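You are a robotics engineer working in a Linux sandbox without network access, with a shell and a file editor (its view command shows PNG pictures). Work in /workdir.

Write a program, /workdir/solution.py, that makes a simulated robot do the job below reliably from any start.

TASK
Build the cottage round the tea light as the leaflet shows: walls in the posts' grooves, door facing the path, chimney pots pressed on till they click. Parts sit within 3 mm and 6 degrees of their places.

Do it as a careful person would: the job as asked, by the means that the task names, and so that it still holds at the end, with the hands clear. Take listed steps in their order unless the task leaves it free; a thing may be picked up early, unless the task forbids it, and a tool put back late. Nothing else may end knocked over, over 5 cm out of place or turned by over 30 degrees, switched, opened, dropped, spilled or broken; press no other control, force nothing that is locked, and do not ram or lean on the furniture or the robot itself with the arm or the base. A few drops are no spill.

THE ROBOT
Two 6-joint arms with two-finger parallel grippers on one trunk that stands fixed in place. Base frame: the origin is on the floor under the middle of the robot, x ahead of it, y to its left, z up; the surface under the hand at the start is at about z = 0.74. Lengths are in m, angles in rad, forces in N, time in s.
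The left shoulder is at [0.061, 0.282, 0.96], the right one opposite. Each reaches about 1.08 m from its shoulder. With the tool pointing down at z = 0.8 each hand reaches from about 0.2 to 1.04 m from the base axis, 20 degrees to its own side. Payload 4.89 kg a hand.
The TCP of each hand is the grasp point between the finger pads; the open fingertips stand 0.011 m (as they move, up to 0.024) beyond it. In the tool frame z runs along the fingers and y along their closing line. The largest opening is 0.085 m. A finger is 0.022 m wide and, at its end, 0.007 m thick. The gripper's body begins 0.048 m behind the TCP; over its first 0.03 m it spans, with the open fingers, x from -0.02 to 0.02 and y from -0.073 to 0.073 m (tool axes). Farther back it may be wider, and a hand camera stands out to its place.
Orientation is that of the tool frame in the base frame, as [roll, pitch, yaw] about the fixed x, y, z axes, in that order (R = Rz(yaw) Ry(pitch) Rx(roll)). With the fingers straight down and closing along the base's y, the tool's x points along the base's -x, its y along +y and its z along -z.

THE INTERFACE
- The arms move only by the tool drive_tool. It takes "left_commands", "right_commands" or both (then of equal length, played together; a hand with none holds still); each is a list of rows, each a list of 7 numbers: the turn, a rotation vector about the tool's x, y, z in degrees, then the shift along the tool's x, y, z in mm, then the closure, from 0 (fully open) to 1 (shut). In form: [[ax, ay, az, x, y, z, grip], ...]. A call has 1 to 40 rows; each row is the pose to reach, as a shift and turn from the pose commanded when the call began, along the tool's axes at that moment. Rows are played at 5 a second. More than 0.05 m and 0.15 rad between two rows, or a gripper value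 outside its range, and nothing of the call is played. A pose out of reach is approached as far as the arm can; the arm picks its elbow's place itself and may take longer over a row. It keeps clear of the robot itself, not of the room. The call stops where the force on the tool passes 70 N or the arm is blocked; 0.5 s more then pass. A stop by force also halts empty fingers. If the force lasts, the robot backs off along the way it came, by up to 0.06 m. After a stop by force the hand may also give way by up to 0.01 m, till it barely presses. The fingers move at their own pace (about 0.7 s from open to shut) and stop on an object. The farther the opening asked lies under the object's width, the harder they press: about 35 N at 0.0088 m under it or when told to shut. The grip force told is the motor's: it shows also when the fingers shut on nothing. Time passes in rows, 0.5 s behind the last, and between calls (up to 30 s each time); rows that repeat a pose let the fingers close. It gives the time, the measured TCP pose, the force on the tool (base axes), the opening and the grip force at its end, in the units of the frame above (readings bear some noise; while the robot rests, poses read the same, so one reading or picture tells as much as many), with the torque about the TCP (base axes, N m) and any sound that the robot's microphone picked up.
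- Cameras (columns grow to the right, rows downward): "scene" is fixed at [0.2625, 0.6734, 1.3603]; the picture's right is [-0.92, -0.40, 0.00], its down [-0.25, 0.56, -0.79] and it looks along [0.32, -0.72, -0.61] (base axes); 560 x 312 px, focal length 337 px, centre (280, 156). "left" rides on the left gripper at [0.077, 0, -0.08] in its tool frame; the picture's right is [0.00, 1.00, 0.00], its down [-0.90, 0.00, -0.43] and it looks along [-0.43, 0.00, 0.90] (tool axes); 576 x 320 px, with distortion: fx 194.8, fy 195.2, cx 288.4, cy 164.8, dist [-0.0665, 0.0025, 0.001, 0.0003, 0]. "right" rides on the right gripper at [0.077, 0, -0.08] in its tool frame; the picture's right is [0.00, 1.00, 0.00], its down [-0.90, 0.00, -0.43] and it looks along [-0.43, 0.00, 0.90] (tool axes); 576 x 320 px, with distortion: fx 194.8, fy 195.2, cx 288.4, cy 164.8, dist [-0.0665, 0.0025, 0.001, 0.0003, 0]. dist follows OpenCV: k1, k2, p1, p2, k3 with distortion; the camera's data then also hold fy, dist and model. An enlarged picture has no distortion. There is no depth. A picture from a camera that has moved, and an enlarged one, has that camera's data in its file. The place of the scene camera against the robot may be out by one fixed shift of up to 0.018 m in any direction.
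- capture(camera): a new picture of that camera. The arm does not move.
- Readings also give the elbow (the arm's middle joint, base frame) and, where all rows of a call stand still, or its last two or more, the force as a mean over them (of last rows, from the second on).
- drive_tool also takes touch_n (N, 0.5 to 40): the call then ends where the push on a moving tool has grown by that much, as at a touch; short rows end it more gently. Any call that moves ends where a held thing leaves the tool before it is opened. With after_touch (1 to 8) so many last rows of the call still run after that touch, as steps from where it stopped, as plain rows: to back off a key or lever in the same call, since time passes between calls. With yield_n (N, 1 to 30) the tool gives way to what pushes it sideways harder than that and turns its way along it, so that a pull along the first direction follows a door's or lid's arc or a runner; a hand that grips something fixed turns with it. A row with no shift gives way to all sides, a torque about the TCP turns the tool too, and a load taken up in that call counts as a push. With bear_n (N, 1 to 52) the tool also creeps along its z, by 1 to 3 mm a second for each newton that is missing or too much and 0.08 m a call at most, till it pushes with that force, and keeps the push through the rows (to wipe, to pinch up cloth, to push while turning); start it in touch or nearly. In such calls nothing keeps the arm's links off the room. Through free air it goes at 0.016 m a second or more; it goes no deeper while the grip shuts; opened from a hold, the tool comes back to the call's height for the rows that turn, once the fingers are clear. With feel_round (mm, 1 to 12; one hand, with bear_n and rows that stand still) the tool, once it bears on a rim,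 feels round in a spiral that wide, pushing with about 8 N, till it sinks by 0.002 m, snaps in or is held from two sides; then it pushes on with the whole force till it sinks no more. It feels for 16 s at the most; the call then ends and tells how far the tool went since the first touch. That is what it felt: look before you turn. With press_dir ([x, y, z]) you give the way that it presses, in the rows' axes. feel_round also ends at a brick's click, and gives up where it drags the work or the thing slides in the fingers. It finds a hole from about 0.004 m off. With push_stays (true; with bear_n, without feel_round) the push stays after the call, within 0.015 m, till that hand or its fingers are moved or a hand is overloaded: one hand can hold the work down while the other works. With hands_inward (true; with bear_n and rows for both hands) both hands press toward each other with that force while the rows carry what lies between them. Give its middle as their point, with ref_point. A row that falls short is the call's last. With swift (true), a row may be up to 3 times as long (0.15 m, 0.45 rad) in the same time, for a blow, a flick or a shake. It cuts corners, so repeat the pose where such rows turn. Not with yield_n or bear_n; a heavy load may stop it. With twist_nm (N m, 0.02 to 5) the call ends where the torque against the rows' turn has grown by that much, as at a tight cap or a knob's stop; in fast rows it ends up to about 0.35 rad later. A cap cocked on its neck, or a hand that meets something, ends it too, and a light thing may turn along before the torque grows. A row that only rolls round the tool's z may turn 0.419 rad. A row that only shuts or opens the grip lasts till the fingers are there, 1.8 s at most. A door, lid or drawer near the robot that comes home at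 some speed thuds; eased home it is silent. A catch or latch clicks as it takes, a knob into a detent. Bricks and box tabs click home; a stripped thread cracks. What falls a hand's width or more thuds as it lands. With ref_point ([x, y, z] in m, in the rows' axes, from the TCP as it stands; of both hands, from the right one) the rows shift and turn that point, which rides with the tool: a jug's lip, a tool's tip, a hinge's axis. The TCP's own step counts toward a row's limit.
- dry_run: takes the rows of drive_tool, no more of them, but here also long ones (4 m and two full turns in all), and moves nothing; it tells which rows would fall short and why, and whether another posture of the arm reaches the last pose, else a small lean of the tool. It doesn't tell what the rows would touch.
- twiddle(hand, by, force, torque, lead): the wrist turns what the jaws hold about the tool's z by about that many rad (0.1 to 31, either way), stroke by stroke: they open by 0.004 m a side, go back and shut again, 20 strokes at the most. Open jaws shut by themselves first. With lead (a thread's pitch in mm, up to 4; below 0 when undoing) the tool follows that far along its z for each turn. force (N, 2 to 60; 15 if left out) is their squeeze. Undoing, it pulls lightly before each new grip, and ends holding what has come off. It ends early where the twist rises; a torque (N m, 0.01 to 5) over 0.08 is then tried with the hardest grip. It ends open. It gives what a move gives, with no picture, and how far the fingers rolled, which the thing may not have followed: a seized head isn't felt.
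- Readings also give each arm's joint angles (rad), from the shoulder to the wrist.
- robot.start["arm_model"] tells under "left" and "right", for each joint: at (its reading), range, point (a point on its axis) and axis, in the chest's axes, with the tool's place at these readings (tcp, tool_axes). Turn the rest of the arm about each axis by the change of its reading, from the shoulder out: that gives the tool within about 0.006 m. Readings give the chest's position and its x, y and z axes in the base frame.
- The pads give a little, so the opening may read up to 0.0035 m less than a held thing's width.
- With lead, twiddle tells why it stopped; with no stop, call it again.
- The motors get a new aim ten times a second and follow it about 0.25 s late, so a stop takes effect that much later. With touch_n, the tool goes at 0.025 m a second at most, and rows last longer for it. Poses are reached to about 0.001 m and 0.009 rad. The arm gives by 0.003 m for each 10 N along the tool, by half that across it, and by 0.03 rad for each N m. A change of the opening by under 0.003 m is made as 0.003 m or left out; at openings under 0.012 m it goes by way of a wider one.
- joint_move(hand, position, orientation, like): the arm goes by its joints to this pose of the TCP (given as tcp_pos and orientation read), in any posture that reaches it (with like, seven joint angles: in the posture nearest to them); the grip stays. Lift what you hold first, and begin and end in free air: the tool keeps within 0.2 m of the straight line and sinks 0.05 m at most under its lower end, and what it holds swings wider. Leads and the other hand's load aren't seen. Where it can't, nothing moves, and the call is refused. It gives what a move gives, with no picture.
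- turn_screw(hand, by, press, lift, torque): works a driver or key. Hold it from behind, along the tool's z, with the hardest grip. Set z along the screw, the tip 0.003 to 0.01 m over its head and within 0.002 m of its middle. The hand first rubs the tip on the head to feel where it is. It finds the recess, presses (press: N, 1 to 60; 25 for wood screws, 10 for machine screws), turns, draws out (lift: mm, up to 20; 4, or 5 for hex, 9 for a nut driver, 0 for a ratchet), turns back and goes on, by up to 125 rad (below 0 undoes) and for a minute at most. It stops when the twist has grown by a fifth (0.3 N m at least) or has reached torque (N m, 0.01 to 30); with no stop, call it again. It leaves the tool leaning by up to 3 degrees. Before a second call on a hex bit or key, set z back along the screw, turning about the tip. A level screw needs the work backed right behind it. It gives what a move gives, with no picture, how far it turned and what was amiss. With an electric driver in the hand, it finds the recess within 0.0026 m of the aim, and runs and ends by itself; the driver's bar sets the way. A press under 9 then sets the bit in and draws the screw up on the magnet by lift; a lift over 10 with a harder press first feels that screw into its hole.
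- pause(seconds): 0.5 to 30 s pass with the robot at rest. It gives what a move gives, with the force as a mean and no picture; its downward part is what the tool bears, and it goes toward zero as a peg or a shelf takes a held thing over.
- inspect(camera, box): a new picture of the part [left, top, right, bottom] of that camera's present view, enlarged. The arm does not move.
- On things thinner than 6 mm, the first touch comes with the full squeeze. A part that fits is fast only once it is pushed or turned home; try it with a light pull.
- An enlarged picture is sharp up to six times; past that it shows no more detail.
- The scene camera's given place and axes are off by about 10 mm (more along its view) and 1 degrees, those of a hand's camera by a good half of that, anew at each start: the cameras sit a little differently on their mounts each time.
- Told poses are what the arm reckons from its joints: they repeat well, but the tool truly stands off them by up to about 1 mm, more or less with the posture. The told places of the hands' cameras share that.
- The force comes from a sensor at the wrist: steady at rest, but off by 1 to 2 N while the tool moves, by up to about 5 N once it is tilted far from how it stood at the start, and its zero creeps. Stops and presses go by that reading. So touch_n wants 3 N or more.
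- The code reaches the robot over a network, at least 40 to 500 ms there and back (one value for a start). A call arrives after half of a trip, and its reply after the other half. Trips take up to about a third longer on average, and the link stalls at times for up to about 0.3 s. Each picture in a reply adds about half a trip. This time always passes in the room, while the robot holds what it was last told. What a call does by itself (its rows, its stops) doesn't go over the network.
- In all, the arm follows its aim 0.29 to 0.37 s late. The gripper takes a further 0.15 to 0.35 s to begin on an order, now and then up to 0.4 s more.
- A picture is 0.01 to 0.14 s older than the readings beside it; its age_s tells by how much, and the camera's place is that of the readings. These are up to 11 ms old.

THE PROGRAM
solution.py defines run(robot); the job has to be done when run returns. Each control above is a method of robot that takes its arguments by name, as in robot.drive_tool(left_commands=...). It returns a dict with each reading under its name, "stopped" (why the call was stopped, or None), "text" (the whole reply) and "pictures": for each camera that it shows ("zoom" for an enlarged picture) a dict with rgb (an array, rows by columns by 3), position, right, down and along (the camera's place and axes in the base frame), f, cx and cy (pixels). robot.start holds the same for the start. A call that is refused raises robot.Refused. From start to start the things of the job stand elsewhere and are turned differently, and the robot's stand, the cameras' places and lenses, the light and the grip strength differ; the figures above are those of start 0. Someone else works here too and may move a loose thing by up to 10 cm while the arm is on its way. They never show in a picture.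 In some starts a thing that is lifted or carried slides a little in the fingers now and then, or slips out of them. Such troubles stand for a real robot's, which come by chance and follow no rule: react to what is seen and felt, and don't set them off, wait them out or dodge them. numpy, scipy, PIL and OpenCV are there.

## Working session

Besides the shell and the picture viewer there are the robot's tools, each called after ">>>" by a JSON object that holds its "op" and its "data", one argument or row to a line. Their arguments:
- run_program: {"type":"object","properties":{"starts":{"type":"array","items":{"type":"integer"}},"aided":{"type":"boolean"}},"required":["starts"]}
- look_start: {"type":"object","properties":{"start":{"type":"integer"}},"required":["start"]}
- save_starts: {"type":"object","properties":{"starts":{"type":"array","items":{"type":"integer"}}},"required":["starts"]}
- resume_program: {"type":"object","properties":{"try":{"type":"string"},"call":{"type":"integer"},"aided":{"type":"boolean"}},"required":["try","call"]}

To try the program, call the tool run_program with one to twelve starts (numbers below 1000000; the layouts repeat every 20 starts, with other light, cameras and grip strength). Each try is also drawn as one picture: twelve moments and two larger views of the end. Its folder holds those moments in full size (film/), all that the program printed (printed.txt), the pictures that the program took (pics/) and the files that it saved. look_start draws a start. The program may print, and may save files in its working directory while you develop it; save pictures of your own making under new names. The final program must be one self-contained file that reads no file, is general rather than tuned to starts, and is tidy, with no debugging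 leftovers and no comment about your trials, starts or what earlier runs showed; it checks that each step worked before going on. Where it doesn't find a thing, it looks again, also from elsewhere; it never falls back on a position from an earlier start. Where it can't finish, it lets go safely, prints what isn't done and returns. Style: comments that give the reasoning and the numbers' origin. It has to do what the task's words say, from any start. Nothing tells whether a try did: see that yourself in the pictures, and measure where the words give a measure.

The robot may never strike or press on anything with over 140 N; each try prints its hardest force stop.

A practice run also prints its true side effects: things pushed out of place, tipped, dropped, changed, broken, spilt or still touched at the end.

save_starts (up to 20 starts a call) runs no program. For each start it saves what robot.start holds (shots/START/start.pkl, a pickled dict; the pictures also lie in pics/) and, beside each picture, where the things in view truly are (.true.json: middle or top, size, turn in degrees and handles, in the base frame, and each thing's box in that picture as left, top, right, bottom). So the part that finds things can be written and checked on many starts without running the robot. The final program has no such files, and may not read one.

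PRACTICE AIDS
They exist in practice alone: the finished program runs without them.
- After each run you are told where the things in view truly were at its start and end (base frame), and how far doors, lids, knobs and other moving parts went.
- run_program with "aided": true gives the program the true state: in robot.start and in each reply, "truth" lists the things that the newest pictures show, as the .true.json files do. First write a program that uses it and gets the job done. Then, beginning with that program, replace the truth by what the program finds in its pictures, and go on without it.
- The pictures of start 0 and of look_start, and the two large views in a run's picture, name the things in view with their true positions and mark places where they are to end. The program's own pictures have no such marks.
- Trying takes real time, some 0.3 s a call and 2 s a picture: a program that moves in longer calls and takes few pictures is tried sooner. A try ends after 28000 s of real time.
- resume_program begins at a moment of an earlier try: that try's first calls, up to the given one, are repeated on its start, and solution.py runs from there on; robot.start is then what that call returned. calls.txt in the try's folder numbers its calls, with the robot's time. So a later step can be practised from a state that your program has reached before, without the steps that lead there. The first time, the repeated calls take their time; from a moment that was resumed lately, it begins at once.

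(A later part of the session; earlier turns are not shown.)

```bash
cd /workdir && cat src/i_job.py; cat dev.py; cat drops.cfg; cat ed.py
```

```text
# ---------------------------------------------------------------- handling one part

def refit(views, shape, guess, spreads, others, axes, give=0.0):
    """Fits with the narrow spread, and with the wider ones too unless that fit is a very good one."""
    fits = []
    for spread in spreads:
        fits.append(fit_pose(views, shape, guess, spread, others, axes, give))
        if fits[-1].support > 0.72:
            break
    return max(fits, key=lambda result: result.support)


def pick(room, part, grasp):
    """Takes the part, after a last look from just above it."""
    arm, kind, hand = grasp.arm, part.kind, inverse(grasp.grip)
    t = grasp.start @ hand
    height = approach_height(kind, grasp.start, t, grasp.opening)
    arm.set_gap(grasp.opening)
    room.travel(arm, pose(at=way_up(t) * height) @ t)

    view = arm.look(carry(grasp.start, kind.shape.corners))
    spin = 0.2 if kind.round and tilt(grasp.start) < 5 else 1
    seen = refit([view], kind.shape, grasp.start, [(d, d, 0.2 * d, 0.2 * d, 0.2 * d, spin * d) for d in (1.5, 3.5)],
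                 room.things(part), level_axes(grasp.start, kind.shape))
    note("last look", kind.name, seen.x, seen.support)
    if seen.support < SURE - 0.07:
        raise Gone(f"the {kind.name} has moved")
    t = seen.pose @ hand
    arm.drive([arm.corrected(pose(at=way_up(t) * height) @ t)] * 2)
    if grasp.opening - grasp.width < 8 * MM:
        arm.settle(pose(at=way_up(t) * height) @ t, np.array([0, 0, finger_tip(grasp.opening)]))
    if arm.slide(t[:3, 3] - arm.tool[:3, 3], 5 * MM, touch_n=5):
        short = arm.tool[2, 3] - t[2, 3]
        note("touched", short, arm.force)
        arm.slide(way_up(t) * (height if short > 3 * MM else 1 * MM), 10 * MM)
        if short > 3 * MM:
            raise Gone(f"the fingers met something on their way down to the {kind.name}")

    arm.set_gap(0.0)
    note("gripped", arm.gap, grasp.width, (inverse(t) @ arm.tool)[:3, 3], arm.force)
    if not max(grasp.width - 4 * MM, 2 * MM) < arm.gap < grasp.width + 2 * MM:
        arm.set_gap(grasp.opening)
        arm.slide(way_up(t) * height, 10 * MM)
        raise Gone(f"the fingers did not close on the {kind.name} as they should")
    arm.held, part.pose, part.likely = (part, inverse(arm.tool) @ seen.pose), None, [seen.pose, grasp.seat]
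    arm.slide(UP * 25 * MM, 5 * MM)


def sight(room, arm, points, landmarks, others):
    """Pictures of the points from the working hand and from the idle one, both set on the landmarks."""
    views = [arm.look(points), arm.twin.look(points, 20 * MM)]
    for view in views:
        support = anchor(view, landmarks, others)
        note("anchor", view.mend[:3, 3], support)
    return views


def measure_grip(room, grasp, landmarks):
    """Finds how the part lies in the hand, as against the landmarks round its place; False if it can't."""
    arm = grasp.arm
    part, grip = arm.held
    shape = part.kind.shape
    points = np.vstack([carry(arm.tool @ grip, shape.corners), grasp.seat[:3, 3] + UP * part.kind.entry])
    views = sight(room, arm, points, landmarks, room.things() + [(shape, arm.tool @ grip)])
    tool = views[0].tool
    # The pads fix the part across the closing line; along them it can slide and swing.
    seen = refit(views, shape, tool @ grip, [(d, 1.2, d, 0.7, 1.5 * d, 0.7) for d in (1.5, 4, 8)], room.things(),
                 tool @ shift(z=finger_tip(grasp.width) - 8 * MM), give=0.25)
    note("in hand", seen.x[:3], np.degrees(seen.x[3:6]), seen.support, seen.error[:3])
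    if seen.support > SURE - 0.07:
        arm.held = (part, inverse(arm.tool) @ seen.pose)
    return seen.support > SURE - 0.07


# Where a part is tried, one after the other: along and across its seat (mm). Sockets and grooves
# have about 0.6 mm of play to each side.
TAPS = [(0, 0), (0, 0), (0, 0.8), (0, -0.8), (0.9, 0), (-0.9, 0), (0, 0), (0, 1.6), (0, -1.6)]


def push_home(room, grasp, landmarks):
    """Lines the held part up over its seat and slides it in, by feel."""
    arm, seat = grasp.arm, grasp.seat
    kind = arm.held[0].kind
    foot = np.array([0, 0, kind.shape.corners[:, 2].min()])
    clear = kind.entry + HOVER

    def height():
        return (arm.tool @ arm.held[1])[2, 3] - seat[2, 3]

    def sink(to, step, touch_n):
        stopped = height() - to > 0.5 * MM and arm.slide(-UP * (height() - to), step, touch_n=touch_n)
        note("sink", to, height(), arm.force, arm.reply[arm.side + "_wrist_torque"], stopped)
        return not stopped

    room.travel(arm, lifted(seat, clear) @ inverse(arm.held[1]))
    for along, across in TAPS:
        if not measure_grip(room, grasp, landmarks):
            # Another stretch of background often helps.
            arm.slide(UP * 12 * MM, 6 * MM)
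            if not measure_grip(room, grasp, landmarks):
                raise Trouble(f"the {kind.name} can't be made out in the hand")
        grip = arm.held[1]
        target = seat @ shift(along * MM, across * MM, kind.entry + 3 * MM) @ inverse(grip)
        if angle_between(target[:3, 2], arm.tool[:3, 2]) > 4:
            # It has swung in the fingers: right it up here, and measure again.
            room.go(arm, lifted(target, HOVER))
            continue
        arm.settle(target, carry(grip, foot))
        note("lined up", carry(inverse(seat) @ arm.tool @ grip, foot), np.degrees(vector_of(inverse(seat) @ arm.tool @ grip)))
        # A gentle first touch, a quicker slide, and a gentle end on the seat.
        if sink(kind.entry - 4 * MM, 1 * MM, 3 if kind in WALLS else 5):
            if sink(max(4 * MM, grasp.short), 5 * MM, 8) and not grasp.short:
                sink(-3 * MM, 1 * MM, 5)
        # A pot stops 2 mm short, where its catch begins.
        if height() < grasp.short + (4.5 if kind is CHIMNEY_POT else 2.5) * MM:
            return
        arm.slide(UP * (clear - height()), 5 * MM)
    raise Trouble(f"the {kind.name} does not go into its place")


def let_go(arm):
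    part, grip = arm.held
    part.pose, arm.held = arm.tool @ grip, None
    part.last = carry(part.pose, part.kind.shape.middle)
    arm.set_gap(min(arm.gap + LET_GO, WIDEST))
    arm.slide(way_up(arm.tool) * RETREAT, 10 * MM)


def set_down(room, arm, rest):
    """Lowers the held part at rest till it touches, and lets go. It has to be found anew."""
    part, grip = arm.held
    room.travel(arm, lifted(rest, 1.5 * HOVER) @ inverse(grip))
    arm.slide(-UP * 2.5 * HOVER, 3 * MM, touch_n=3.5)
    let_go(arm)
    room.rest(arm)
    part.pose = None


def put_away(room, arm):
    """Frees a hand: sets the part down on a free spot, or failing that straight below."""
    part, grip = arm.held
    kind, t = part.kind, arm.tool @ grip
    middle = carry(t, kind.shape.middle)
    for spot in sorted(free_spots(room, kind, room.things())[:6], key=lambda spot: np.linalg.norm(spot - middle)):
        rest = pose(at=spot - middle) @ t
        rest = lifted(rest, spot[2] - carry(rest, kind.shape.corners)[:, 2].min())
        if room.leeway(arm, rest @ inverse(grip), arm.gap, room.things(), SNUG) >= SNUG:
            if room.route(arm, lifted(rest, 1.5 * HOVER) @ inverse(grip), 7 * MM):
                return set_down(room, arm, rest)
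    arm.slide(-UP * (middle[2] - TABLE_Z * MM), 5 * MM, touch_n=3.5)
    let_go(arm)
    part.pose = None


def press(arm):
    """Pushes straight down till a click is heard, then eases off. The catch takes some 20 N."""
    clicks, start, z = arm.clicks, arm.aim, arm.tool[2, 3]
    # The arm gives about 2 N for each millimetre; if the hand sinks 5 mm, it is sliding off.
    while arm.clicks == clicks and arm.force[2] < 36 and arm.tool[2, 3] > z - 5 * MM:
        if arm.slide(-UP * 4 * MM, 1 * MM):
            break
        note("press", arm.tool[:3, 3] - start[:3, 3], arm.force, arm.reply.get("heard"))
    arm.slide(UP * (arm.tool[2, 3] - arm.aim[2, 3]), 2 * MM)


def press_on(room, arm, part):
    """Presses a pot that stands on its stud home with the shut fingertips; True if it clicks."""
    top, clicks = carry(part.pose, (0, 0, POT_HIGH * MM)), arm.clicks
    arm.set_gap(0.0)
    down = arm.within_reach(pose(DOWN[:3, :3], top + UP * 0.05), top)
    # Flat fingertips keep the pot straight; leaning ones have to meet it with their very edge.
    edge = np.sign(np.round(-down[2, 0], 2)) * 11 * MM
    over = pose(down[:3, :3], top + UP * 10 * MM) @ shift(-edge, 0, -finger_tip(0.0))
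    room.travel(arm, over)
    arm.drive([arm.corrected(over)] * 2)
    arm.slide(-UP * 14 * MM, 2 * MM, touch_n=5)
    note("on pot", arm.tool[:3, 3] - over[:3, 3], arm.force)
    press(arm)
    arm.slide(UP * 25 * MM, 10 * MM)
    arm.set_gap(WIDEST / 2)
    return arm.clicks > clicks


def confirm(room, arm, part, seat, landmarks):
    """Looks whether the part sits as it should, now that the fingers are off it."""
    shape = part.kind.shape
    part.pose = seat
    views = sight(room, arm, carry(seat, shape.corners), landmarks, room.things())
    seen = refit(views, shape, seat, [(d, d, 1.5 * d, d, d, 0 if part.kind.round else 2) for d in (0.4, 1, 2)],
                 room.things(part), seat, give=0.3)
    note("sits", part.kind.name, seen.x[:3], np.degrees(seen.x[3:6]), seen.support)
    # The task allows 3 mm and 6 degrees; the rest is left for the error of this look.
    if (seen.support < SURE - 0.1 or np.linalg.norm(seen.x[:3]) > 2.6 * MM
            or np.linalg.norm(seen.x[3:6]) > np.radians(4.5)):
        raise Gone(f"the {part.kind.name} does not seem to sit in its place")
    part.pose = seat @ pose(rot_of([0, 0, seen.x[5]]), (*seen.x[:2], 0))


def in_place(kind, t, seat):
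    """Whether a part at t has been let go, or has fallen, into its seat. A pot may be yet to press."""
    off = carry(t, kind.shape.middle) - carry(seat, kind.shape.middle)
    turns = [np.linalg.norm(vector_of(inverse(t) @ seat @ turn("z", spin))) for spin in kind.spins]
    return (np.linalg.norm(off) < (4.5 if kind is CHIMNEY_POT else 2.6) * MM
            and (tilt(t) if kind.round else np.degrees(min(turns))) < 4.5)


def find(room, part):
    if part.pose is None and not search(room, [part]):
        raise Trouble(f"the {part.kind.name} is nowhere to be seen")
    part.last = carry(part.pose, part.kind.shape.middle)


def stage(room, part, seats, later, tried=()):
    """Moves a part to a free spot from where it can be taken to its seat; False if there's no way."""
    grasp = choose_staging(room, part, seats, later, tried)
    if grasp:
        note("stage", part.kind.name, grasp.arm.side, grasp.cost, grasp.opening, grasp.seat)
        pick(room, part, grasp)
        set_down(room, grasp.arm, grasp.seat)
    return bool(grasp)


def shove(room, part):
    """Pushes a part that no grasp suits out into the open; False if the fingers can't get behind it."""
    choice = choose_shove(room, part, part.shoves)
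    if choice:
        arm, t, way = choice
        note("shove", part.kind.name, arm.side, t, way)
        part.shoves.append(way)
        room.rest(arm)
        arm.set_gap(0.0)
        room.travel(arm, lifted(t, RETREAT))
        arm.drive([arm.corrected(lifted(t, RETREAT))] * 2)
        if not arm.slide(-UP * RETREAT, 5 * MM, touch_n=4):
            arm.slide(way * SHOVE, 3 * MM, touch_n=5)
            arm.slide(-way * 4 * MM, 4 * MM)
        arm.slide(UP * RETREAT, 10 * MM)
        part.last, part.pose = part.last + way * SHOVE, pose(at=way * SHOVE) @ part.pose
        room.rest(arm)
        part.pose = None
    return bool(choice)


def make_way(room, part, seat, landmarks, tried):
    """For a part that can't go straight to its seat: moves it, or clears what is in the way."""
    kind, things = part.kind, room.things(part)
    if kind is CORNER_POST:
        # The socket is square, so the post can wait in it with its grooves turned the wrong way.
        grasp = choose_grasp(room, kind, part.pose, [seat @ turn("z", a) for a in SQUARE], things, tried)
        if grasp:
            return carry_out(room, part, grasp, landmarks)
    if stage(room, part, [seat], things, tried):
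        return None
    loose = [p for p in room.parts if p.kind.round and not p.seated and p is not part and p.pose is not None]
    for other in sorted(loose, key=lambda p: np.linalg.norm(p.pose[:3, 3] - part.last))[:2]:
        if np.linalg.norm(other.pose[:3, 3] - part.last) < 0.13 and stage(room, other, [other.pose], things):
            return find(room, other)
    if not shove(room, part):
        raise Gone(f"the {kind.name} lies where the hands can't take it")


def carry_out(room, part, grasp, landmarks):
    note("grasp", part.kind.name, grasp.arm.side, grasp.cost, grasp.opening, grasp.short, np.degrees(vector_of(grasp.start @ inverse(grasp.grip) @ DOWN)), np.degrees(vector_of(grasp.seat @ inverse(grasp.grip) @ DOWN)))
    pick(room, part, grasp)
    push_home(room, grasp, landmarks)
    if part.kind is CHIMNEY_POT:
        press(grasp.arm)  # the pads keep it straight, but a weak grip may let it slide
    let_go(grasp.arm)
    if part.kind is CHIMNEY_POT:
        part.pose = grasp.seat
    else:
        confirm(room, grasp.arm, part, grasp.seat, landmarks)


def put(room, part, locate):
    """Gets a part into its seat, finding it anew whenever it has moved or fallen.

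    locate() gives the seat and the landmarks round it.
    """
    kind, tried, arm = part.kind, [], None
    clicks = sum(a.clicks for a in room.arms)
    for _ in range(9):
        find(room, part)
        try:
            seat, landmarks = locate()
            if not in_place(kind, part.pose, seat):
                grasp = choose_grasp(room, kind, part.pose, [seat], room.things(part), tried)
                if not grasp:
                    make_way(room, part, seat, landmarks, tried)
                    continue
                arm = grasp.arm
                tried.append(grasp)
                carry_out(room, part, grasp, landmarks)
            if kind is CHIMNEY_POT:
                arm = arm or room.right
                if sum(a.clicks for a in room.arms) == clicks and not press_on(room, arm, part):
                    raise Gone("the chimney pot has not clicked")
                confirm(room, arm, part, seat, landmarks)
            part.seated = True
            return
        except Trouble as trouble:
            print(f"{trouble}; trying again")
            for hand in room.arms:
                if hand.held:
                    try:
                        put_away(room, hand)
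                    except Gone as dropped:
                        print(dropped)
                room.rest(hand)
            if isinstance(trouble, Gone):
                part.pose = None
    raise Trouble(f"the {kind.name} could not be put in its place")


# ---------------------------------------------------------------- the job

def wall_seat(room, posts, pair):
    """A wall's seat and landmarks. The posts have more play than the grooves, so they are measured."""
    for post, seat in zip(posts, POST_SEATS):
        post.pose = seat
    tops = np.array([carry(seat, (0, 0, POST_HIGH * MM)) for seat in POST_SEATS])
    views = []
    for lean in (5, 15, 15):
        views.append(room.observe(room.left, tops, lean, 0.18, views, posts, 22 * MM))
        anchor(views[-1], [(POST, post.pose) for post in posts], room.things())
        fits = [refit(views[-1:], POST, seat, [(d, d, 0, 0, 0, 2) for d in (0.6, 1.2)], room.things(post), None)
                for post, seat in zip(posts, POST_SEATS)]
        for post, seen in zip(posts, fits):
            note("post", seen.pose, seen.support)
            post.pose = seen.pose if seen.support > SURE else post.pose
        if all(fits[i].support > SURE for i in pair):
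            break
    return between(*[posts[i].pose for i in pair]), [(POST, posts[i].pose) for i in pair]


def between(a, b):
    """The seat of a wall: midway between the grooves that posts at a and b turn to each other."""
    ends = [min(carry(p, [(6.5 * MM, 0, 0), (0, 6.5 * MM, 0)]),
                key=lambda groove: np.linalg.norm(groove - q[:3, 3])) for p, q in ((a, b), (b, a))]
    along = ends[1] - ends[0]
    return pose(at=np.mean(ends, 0)) @ turn("z", np.degrees(np.arctan2(along[1], along[0])))


# The leaflet's order: tea light; posts with their grooves inwards; plain wall at the back, window
# walls at the sides, door wall facing the path; roof; chimney pots; fir tree.
POST_SEATS = [shift(x * MM, y * MM) @ turn("z", yaw) for (x, y), yaw in zip(SOCKETS, (180, 90, -90, 0))]
WALL_POSTS = ((0, 1), (1, 3), (0, 2), (2, 3))
ROOF_SEAT = pose(at=HOUSE)
POT_SEATS = [shift(x * MM, 0, RIDGE_TOP * MM) for x in (STUD_X, -STUD_X)]  # on the roof
TREE_SEAT = shift(*np.array(TREE_SOCKET) * MM)


def clear_site(room, parts, seats):
    """Moves aside those of the last parts that the finished cottage would shut in."""
    cottage = [(ROOF, ROOF_SEAT)] + [(POST, t) for t in POST_SEATS]
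    cottage += [(PLAIN, between(POST_SEATS[a], POST_SEATS[b])) for a, b in WALL_POSTS]
    for part, seat in zip(parts, seats):
        if part.pose is not None and np.linalg.norm(part.pose[:2, 3] - HOUSE[:2]) < 0.16:
            later = FIXED + cottage + [(p.kind.shape, p.pose) for p in parts if p is not part and p.pose is not None]
            grasp = choose_grasp(room, part.kind, part.pose, [seat], later)
            if not grasp or grasp.cost > 5 + 7 * (tilt(part.pose) > 45):
                try:
                    stage(room, part, [seat], later)
                    find(room, part)
                except Gone as trouble:
                    print(trouble)
                    part.pose = None
                    search(room, [part])


def build(room):
    find_base(room)
    light, roof, tree = Part(TEA_LIGHT), Part(COTTAGE_ROOF), Part(FIR_TREE)
    pots = [Part(CHIMNEY_POT), Part(CHIMNEY_POT)]
    room.parts += [roof, light, *pots, tree]
    search(room, [part for part in room.parts if part.pose is None])
    clear_site(room, [*pots, tree], [ROOF_SEAT @ t for t in POT_SEATS] + [TREE_SEAT])
    base = [(BASE, HERE)]

    put(room, light, lambda: (shift(HOUSE_X * MM), base))

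    # The far posts go in first, so that no hand has to reach over the near ones.
    posts = [part for part in room.parts if part.kind is CORNER_POST][::-1]
    for post, seat in zip(posts, POST_SEATS):
        put(room, post, lambda: (seat, base))

    walls = [part for part in room.parts if part.kind in WALLS]
    for wall, pair in zip(walls, WALL_POSTS):
        put(room, wall, lambda: wall_seat(room, posts, pair))

    put(room, roof, lambda: (ROOF_SEAT, base + [(POST, post.pose) for post in posts]))
    for pot, seat in zip(pots, POT_SEATS[::int(np.sign(roof.pose[0, 0]))]):
        put(room, pot, lambda: (roof.pose @ seat, [(ROOF, roof.pose)]))
    put(room, tree, lambda: (TREE_SEAT, base))


def run(robot):
    room = Room(robot)
    try:
        build(room)
        print("The cottage is built.")
    except (Trouble, robot.Refused) as trouble:
        left = ", ".join(part.kind.name for part in room.parts if not part.seated) or "all parts"
        print(f"Not finished: {trouble}. Not in place: {left}.")
    for arm in room.arms:
        try:
            if arm.held:
                put_away(room, arm)
            room.rest(arm)
        except (Trouble, robot.Refused) as trouble:
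            print(f"The {arm.side} hand could not be drawn back: {trouble}.")


# ======== development hooks (never in the final program) ========
import pickle as _pk, time as _time, traceback as _tb
_REC = [None]
_NOTES = []
def _fmt(a):
    if isinstance(a, np.ndarray) and a.shape == (4, 4):
        return f"<{np.round(a[:3, 3] * 1000, 1).tolist()} yaw {heading(a):.1f} tilt {tilt(a):.1f}>"
    if isinstance(a, np.ndarray):
        return str(np.round(a * 1000, 2).tolist()) + 'm' if 0 < np.abs(a).max() < 0.02 else str(np.round(a, 2).tolist())
    if isinstance(a, (float, np.floating)):
        return f"{a * 1000:.1f}m" if abs(a) < 0.1 else f"{a:.2f}"
    return str(a)
def note(*args):
    r = _REC[0]
    _NOTES.append((f"[{r.n} {r.t:.0f}s] " if r else "") + " ".join(_fmt(a) for a in args))
    if r is None: print(_NOTES[-1])
class Recorder:
    def __init__(s, robot):
        s._r = robot; s.start = robot.start; s.Refused = robot.Refused; s.log = []; s.n = 0; s.t = 0
        s._note('start', {}, robot.start)
    def _note(s, name, kw, r):
        q = dict(r); s.t = r.get('t', s.t)
        if 'pictures' in q:
            q['pictures'] = {c: {**p, 'rgb': cv2.imencode('.png', p['rgb'])[1]} for c, p in r['pictures'].items()}
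        s.log.append((name, kw, q))
    def __getattr__(s, name):
        def call(**kw):
            r = getattr(s._r, name)(**kw); s.n += 1
            s._note(name, kw, r)
            if r.get('heard'): note('HEARD', r['heard'])
            return r
        return call
_run = run
_ROOM = []
_init = Room.__init__
def _init2(self, robot):
    _init(self, robot); _ROOM[:] = [self]
Room.__init__ = _init2
_print = print
def print(*a):
    if _REC[0]: note("PRINT", *a)
    _print(*a)
def run(robot):
    _REC[0] = Recorder(robot)
    try:
        _run(_REC[0])
    except Exception:
        note(_tb.format_exc()); _print(_tb.format_exc()[-700:])
    finally:
        _pk.dump({a.side: dict(mount=a.mount, frame=a.frame, grey=a.grey) for a in _ROOM[0].arms}, open('cal.pkl', 'wb'))
        _pk.dump(_REC[0].log, open('log.pkl', 'wb')); open('notes.txt', 'w').write("\n".join(_NOTES) + "\n")
        _print('calls', _REC[0].n, 't', round(_REC[0].t), 'cpu', round(_time.process_time()))

# ---- injected drops
DROPS = {}   # kind name -> probability of a drop per part
try:
    exec(open('/workdir/drops.cfg').read())
except OSError:
    pass
if DROPS:
    _plain = Recorder.__getattr__
    _pick = pick
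    _PEND = [None]
    _RNG = []
    def pick(room, part, grasp):
        if not _RNG: _RNG.append(np.random.default_rng(int(room.robot.start['pictures']['left']['rgb'].sum())))
        _PEND[0] = None
        if not hasattr(part, 'dropped'):
            part.dropped = True
            if _RNG[0].random() < DROPS.get(part.kind.name, 0): _PEND[0] = int(_RNG[0].integers(3, 17))
        _pick(room, part, grasp)
    def _getattr(s, name):
        call = _plain(s, name)
        if name != 'drive_tool': return call
        def drive(**kw):
            arm = next((a for a in _ROOM[0].arms if a.held and a.side + '_commands' in kw), None)
            if arm is None or _PEND[0] is None: return call(**kw)
            key = arm.side + '_commands'; rows = kw[key]
            if 'touch_n' in kw: _PEND[0] = None; return call(**kw)
            k = _PEND[0]
            if k >= len(rows):
                _PEND[0] = k - len(rows) if len(rows) == 5 else None
                if len(rows) == 5: return call(**kw)
                k = int(_RNG[0].integers(0, max(1, len(rows) - 3)))
            _PEND[0] = None
            wide = float(np.clip(1 - (arm.gap + 0.008) / WIDEST, 0, 1))
            rows = [list(r) for r in (rows + [rows[-1]] * 4)[:k + 4]]
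            for r in rows[k:]: r[6] = wide
            note('INJECTED DROP', arm.held[0].kind.name, k)
            r = dict(call(**{key: rows}))
            r['stopped'] = 'injected: the held thing left the tool'
            s.log[-1][2]['stopped'] = r['stopped']
            arm.closure = wide
            return r
        return drive
    Recorder.__getattr__ = _getattr
    _put = put
    def put(room, part, locate):
        try:
            _put(room, part, locate)
        except Trouble as t:
            print('GIVEN UP', t)
            if part.kind is CORNER_POST or part.kind is COTTAGE_ROOF: raise
DROPS={'tea light':.8,'post':.5,'plain wall':.8,'window wall':.6,'door wall':.8,'roof':.8,'chimney pot':.6,'fir tree':.8}
def sub(f,a,b,n=1):
    f='/workdir/src/'+[x for x in __import__('os').listdir('/workdir/src') if x.startswith(f)][0] if len(f)==1 else f
    s=open(f).read(); assert a in s,(f,a); open(f,'w').write(s.replace(a,b) if n==0 else s.replace(a,b,n))
```

```bash
cd /workdir && cat ex.py; echo ------; cat cs.py; echo ------; cat v6.py; echo ------; cat t10.py; echo -----; cat rec.sh; cat ev.py | head -50; nproc
```

```text
"""ex.py RUN_START... : extracts the read_pose cases of runs into cases/RUN_START.pkl (by replay)"""
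from rp import *
import os
from mv import rundir
os.makedirs('cases',exist_ok=True)
for run in sys.argv[1:]:
    ns={'note':note}; exec(open(rundir(run)+'/solution.py').read().split('# ======== development hooks')[0],ns)
    log=loadlog(run); robot=Replay(log,10**9); cases=[]
    _put=ns['put']
    def put_(*a):
        try: _put(*a)
        except ns['Trouble'] as t: pass
    ns['put']=put_
    names={id(v):k for k,v in ns.items() if isinstance(v,ns['Shape'])}
    vi=ns['View'].__init__
    def init(s,*a): vi(s,*a); s.call=robot.n
    ns['View'].__init__=init
    rp_=ns['read_pose']
    def read_pose(kind,views,point,known,*a):
        cases.append(dict(kind=kind.name,calls=[v.call for v in views],point=point,known=[(names[id(s)],t) for s,t in known],n=robot.n))
        return rp_(kind,views,point,known,*a)
    ns['read_pose']=read_pose
    room=ns['Room'](robot)
    try: ns['build'](room)
    except (Stop,ns['Trouble']) as e: print(run,'stopped',robot.n,repr(e))
    pickle.dump(cases,open(f'cases/{run}.pkl','wb')); print(run,len(cases))
------
"""case tools"""
from off import *
KINDS={k.name:k for k in (TEA_LIGHT,CORNER_POST,*WALLS,COTTAGE_ROOF,CHIMNEY_POT,FIR_TREE)}
def P(t): return f"<{np.round(t[:3,3]*1000,1).tolist()} yaw {heading(t):.1f} tilt {tilt(t):.1f}>"
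def cases(run):
    V,arms,log=replayed(run)
    post=sorted([t['centre'] for n,kw,r in log[:60] for t in (r.get('truth') or []) if 'post' in t['name']])[0]; B=np.array([post[0]+0.09,post[1]+0.14,0.766])
    for c in pickle.load(open(f'/workdir/cases/{run}.pkl','rb')):
        c['kind']=KINDS[c['kind']]; c['views']=[V[i] for i in c['calls']]; c['known']=[(globals()[n],t) for n,t in c['known']]
        tr=[t for i in range(c['n'],max(0,c['n']-30),-1) for t in (log[i][2].get('truth') or []) if c['kind'].name in t['name']]
        c['true']=min(((np.array(t['centre'])-B,t['tilt']) for t in tr[:12]),key=lambda q:np.linalg.norm(q[0]-c['point']),default=(np.zeros(3),0))
        yield c
def masks_image(c,extra=()):
    ims=[]
    for v,n in zip(c['views'],c['calls']):
        found,hidden=patches(v,c['kind'],c['known'],c['point'])
        im=overlay(v,extra,scale=1).astype(float); im[hidden]*=0.7
        for m in found: im[m&~ndimage.binary_erosion(m,iterations=2)]=(255,0,255)
        im=np.ascontiguousarray(im.astype(np.uint8)); cv2.putText(im,str(n),(5,20),0,0.7,(0,255,255),2); ims.append(im)
    return ims
def grid(ims,cols=3,f=0.8):
    ims=list(ims)
    while len(ims)%cols: ims.append(ims[0]*0)
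    cv2.imwrite('/tmp/m.png',cv2.resize(np.vstack([np.hstack(ims[i:i+cols]) for i in range(0,len(ims),cols)]),None,fx=f,fy=f,interpolation=cv2.INTER_AREA)[...,::-1])
def judge(c):
    t0=time.time(); k=c['kind']
    fits=[f for f in read_pose(k,c['views'],c['point'],c['known']) if supported(k,f.pose,c['known'])]
    if not fits: print(c['calls'],k.name,'NONE'); return None
    b=fits[0]; riv=[f for f in fits if not alike(k,f.pose,b.pose)]
    print(c['calls'],k.name,P(b.pose),f'{b.support:.2f}',[round(merit(f)) for f in [b]+riv[:1]],'err',np.round((carry(b.pose,k.shape.middle)-c['true'][0])*1000),c['true'][1],f'{time.time()-t0:.0f}s')
    return b
------
from cs import *
for run in sys.argv[1:]:
    for c in cases(run):
        if c['kind'] is CORNER_POST and len(c['views'])==2: judge(c)
------
from rp import *
import pickle, time, off
# synthetic shove tests: tree / pot / light lying beside things
from mv import rundir
log=loadlog('14_8')
robot=Replay(log,0)
room=Room(robot)
cal=pickle.load(open(rundir('14_8')+'/cal.pkl','rb'))
for a in room.arms:
    a.mount,a.frame,a.grey=[cal[a.side][k] for k in ('mount','frame','grey')]
for a in room.arms:
    a.commanded=a.reckoned=inverse(a.frame)@vantage(a)
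def built():
    ps=[]
    for t in POST_SEATS: ps.append(Part(CORNER_POST,t))
    for k,(a,b) in zip((PLAIN_WALL,WINDOW_WALL,WINDOW_WALL,DOOR_WALL),WALL_POSTS): ps.append(Part(k,between(POST_SEATS[a],POST_SEATS[b])))
    ps.append(Part(COTTAGE_ROOF,ROOF_SEAT))
    for t in POT_SEATS: ps.append(Part(CHIMNEY_POT,ROOF_SEAT@t))
    for p in ps: p.seated=True
    return ps
rng=np.random.default_rng(int(sys.argv[1]) if len(sys.argv)>1 else 0)
n=0
while n<14:
    room.parts=built()
    xy=rng.uniform([-150,-190],[140,130])*MM
    t=on_ground(FIR_TREE,pose(at=[*xy,0])@turn('z',rng.uniform(0,360))@turn('y',-100))
    if TREE.clearance(t,room.things(),0.01)<-0.5*MM or TREE.clearance(t,room.things(),0.1)>0.012: continue
    n+=1
    part=Part(FIR_TREE,t); room.parts.append(part); part.last=carry(t,TREE.middle)
    t0=time.time()
    g=choose_grasp(room,FIR_TREE,t,[TREE_SEAT],room.things(part)); t1=time.time()
    s=None if g else choose_staging(room,part,[TREE_SEAT],room.things(part)); t2=time.time()
    sh=None if (g or s) else choose_shove(room,part,[]); t3=time.time()
    print(np.round(part.last*1000),np.round(t[:3,2],2),'grasp',g and round(g.cost,1),'stage',s and round(s.cost,1),'shove',sh and (sh[0].side,P(sh[1]),np.round(sh[2],2)),f'{t1-t0:.1f} {t2-t1:.1f} {t3-t2:.1f}')
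-----
#!/bin/bash
# rec.sh RUN START : the recovery story
./nn.sh $1 $2 2000 | grep -E "DROP|PRINT|study|stage|shove|grasp|touched|HEARD t|Error|line " | cut -c1-${3:-135}
"""ev.py RUN: events (jumps of things away from the hands, slips), per start, from aided logs"""
import sys,glob,pickle,numpy as np,re
for d in sorted(glob.glob(f'/workdir/runs/{int(sys.argv[1]):03d}_*'),key=lambda s:int(s.split('start')[1])):
    log=pickle.load(open(d+'/log.pkl','rb')); notes=open(d+'/notes.txt').read().split('\n')
    print('==',d.split('_')[-1],'calls',len(log))
    for l in notes:
        if 'PRINT' in l or 'thud' in l or 'Error' in l: print('  ',l[:170])
        m=re.search(r'in hand \[(.*?)\]m \[(.*?)\]',l)
        if m and (np.abs(eval(m.group(1))).max()>2.6 or np.abs(eval(m.group(2))).max()>2): print('  ',l[:110])
        m=re.search(r'last look (.*?) \[(.*?)\]m? (.*)',l)
        if m and (float(m.group(3).rstrip('m'))<0.62): print('  ',l[:120])
    print('   tries',[sum('lined up' in l for l in blk.split('\n')) for blk in '\n'.join(notes).split('] grasp ')[1:]])
2
```

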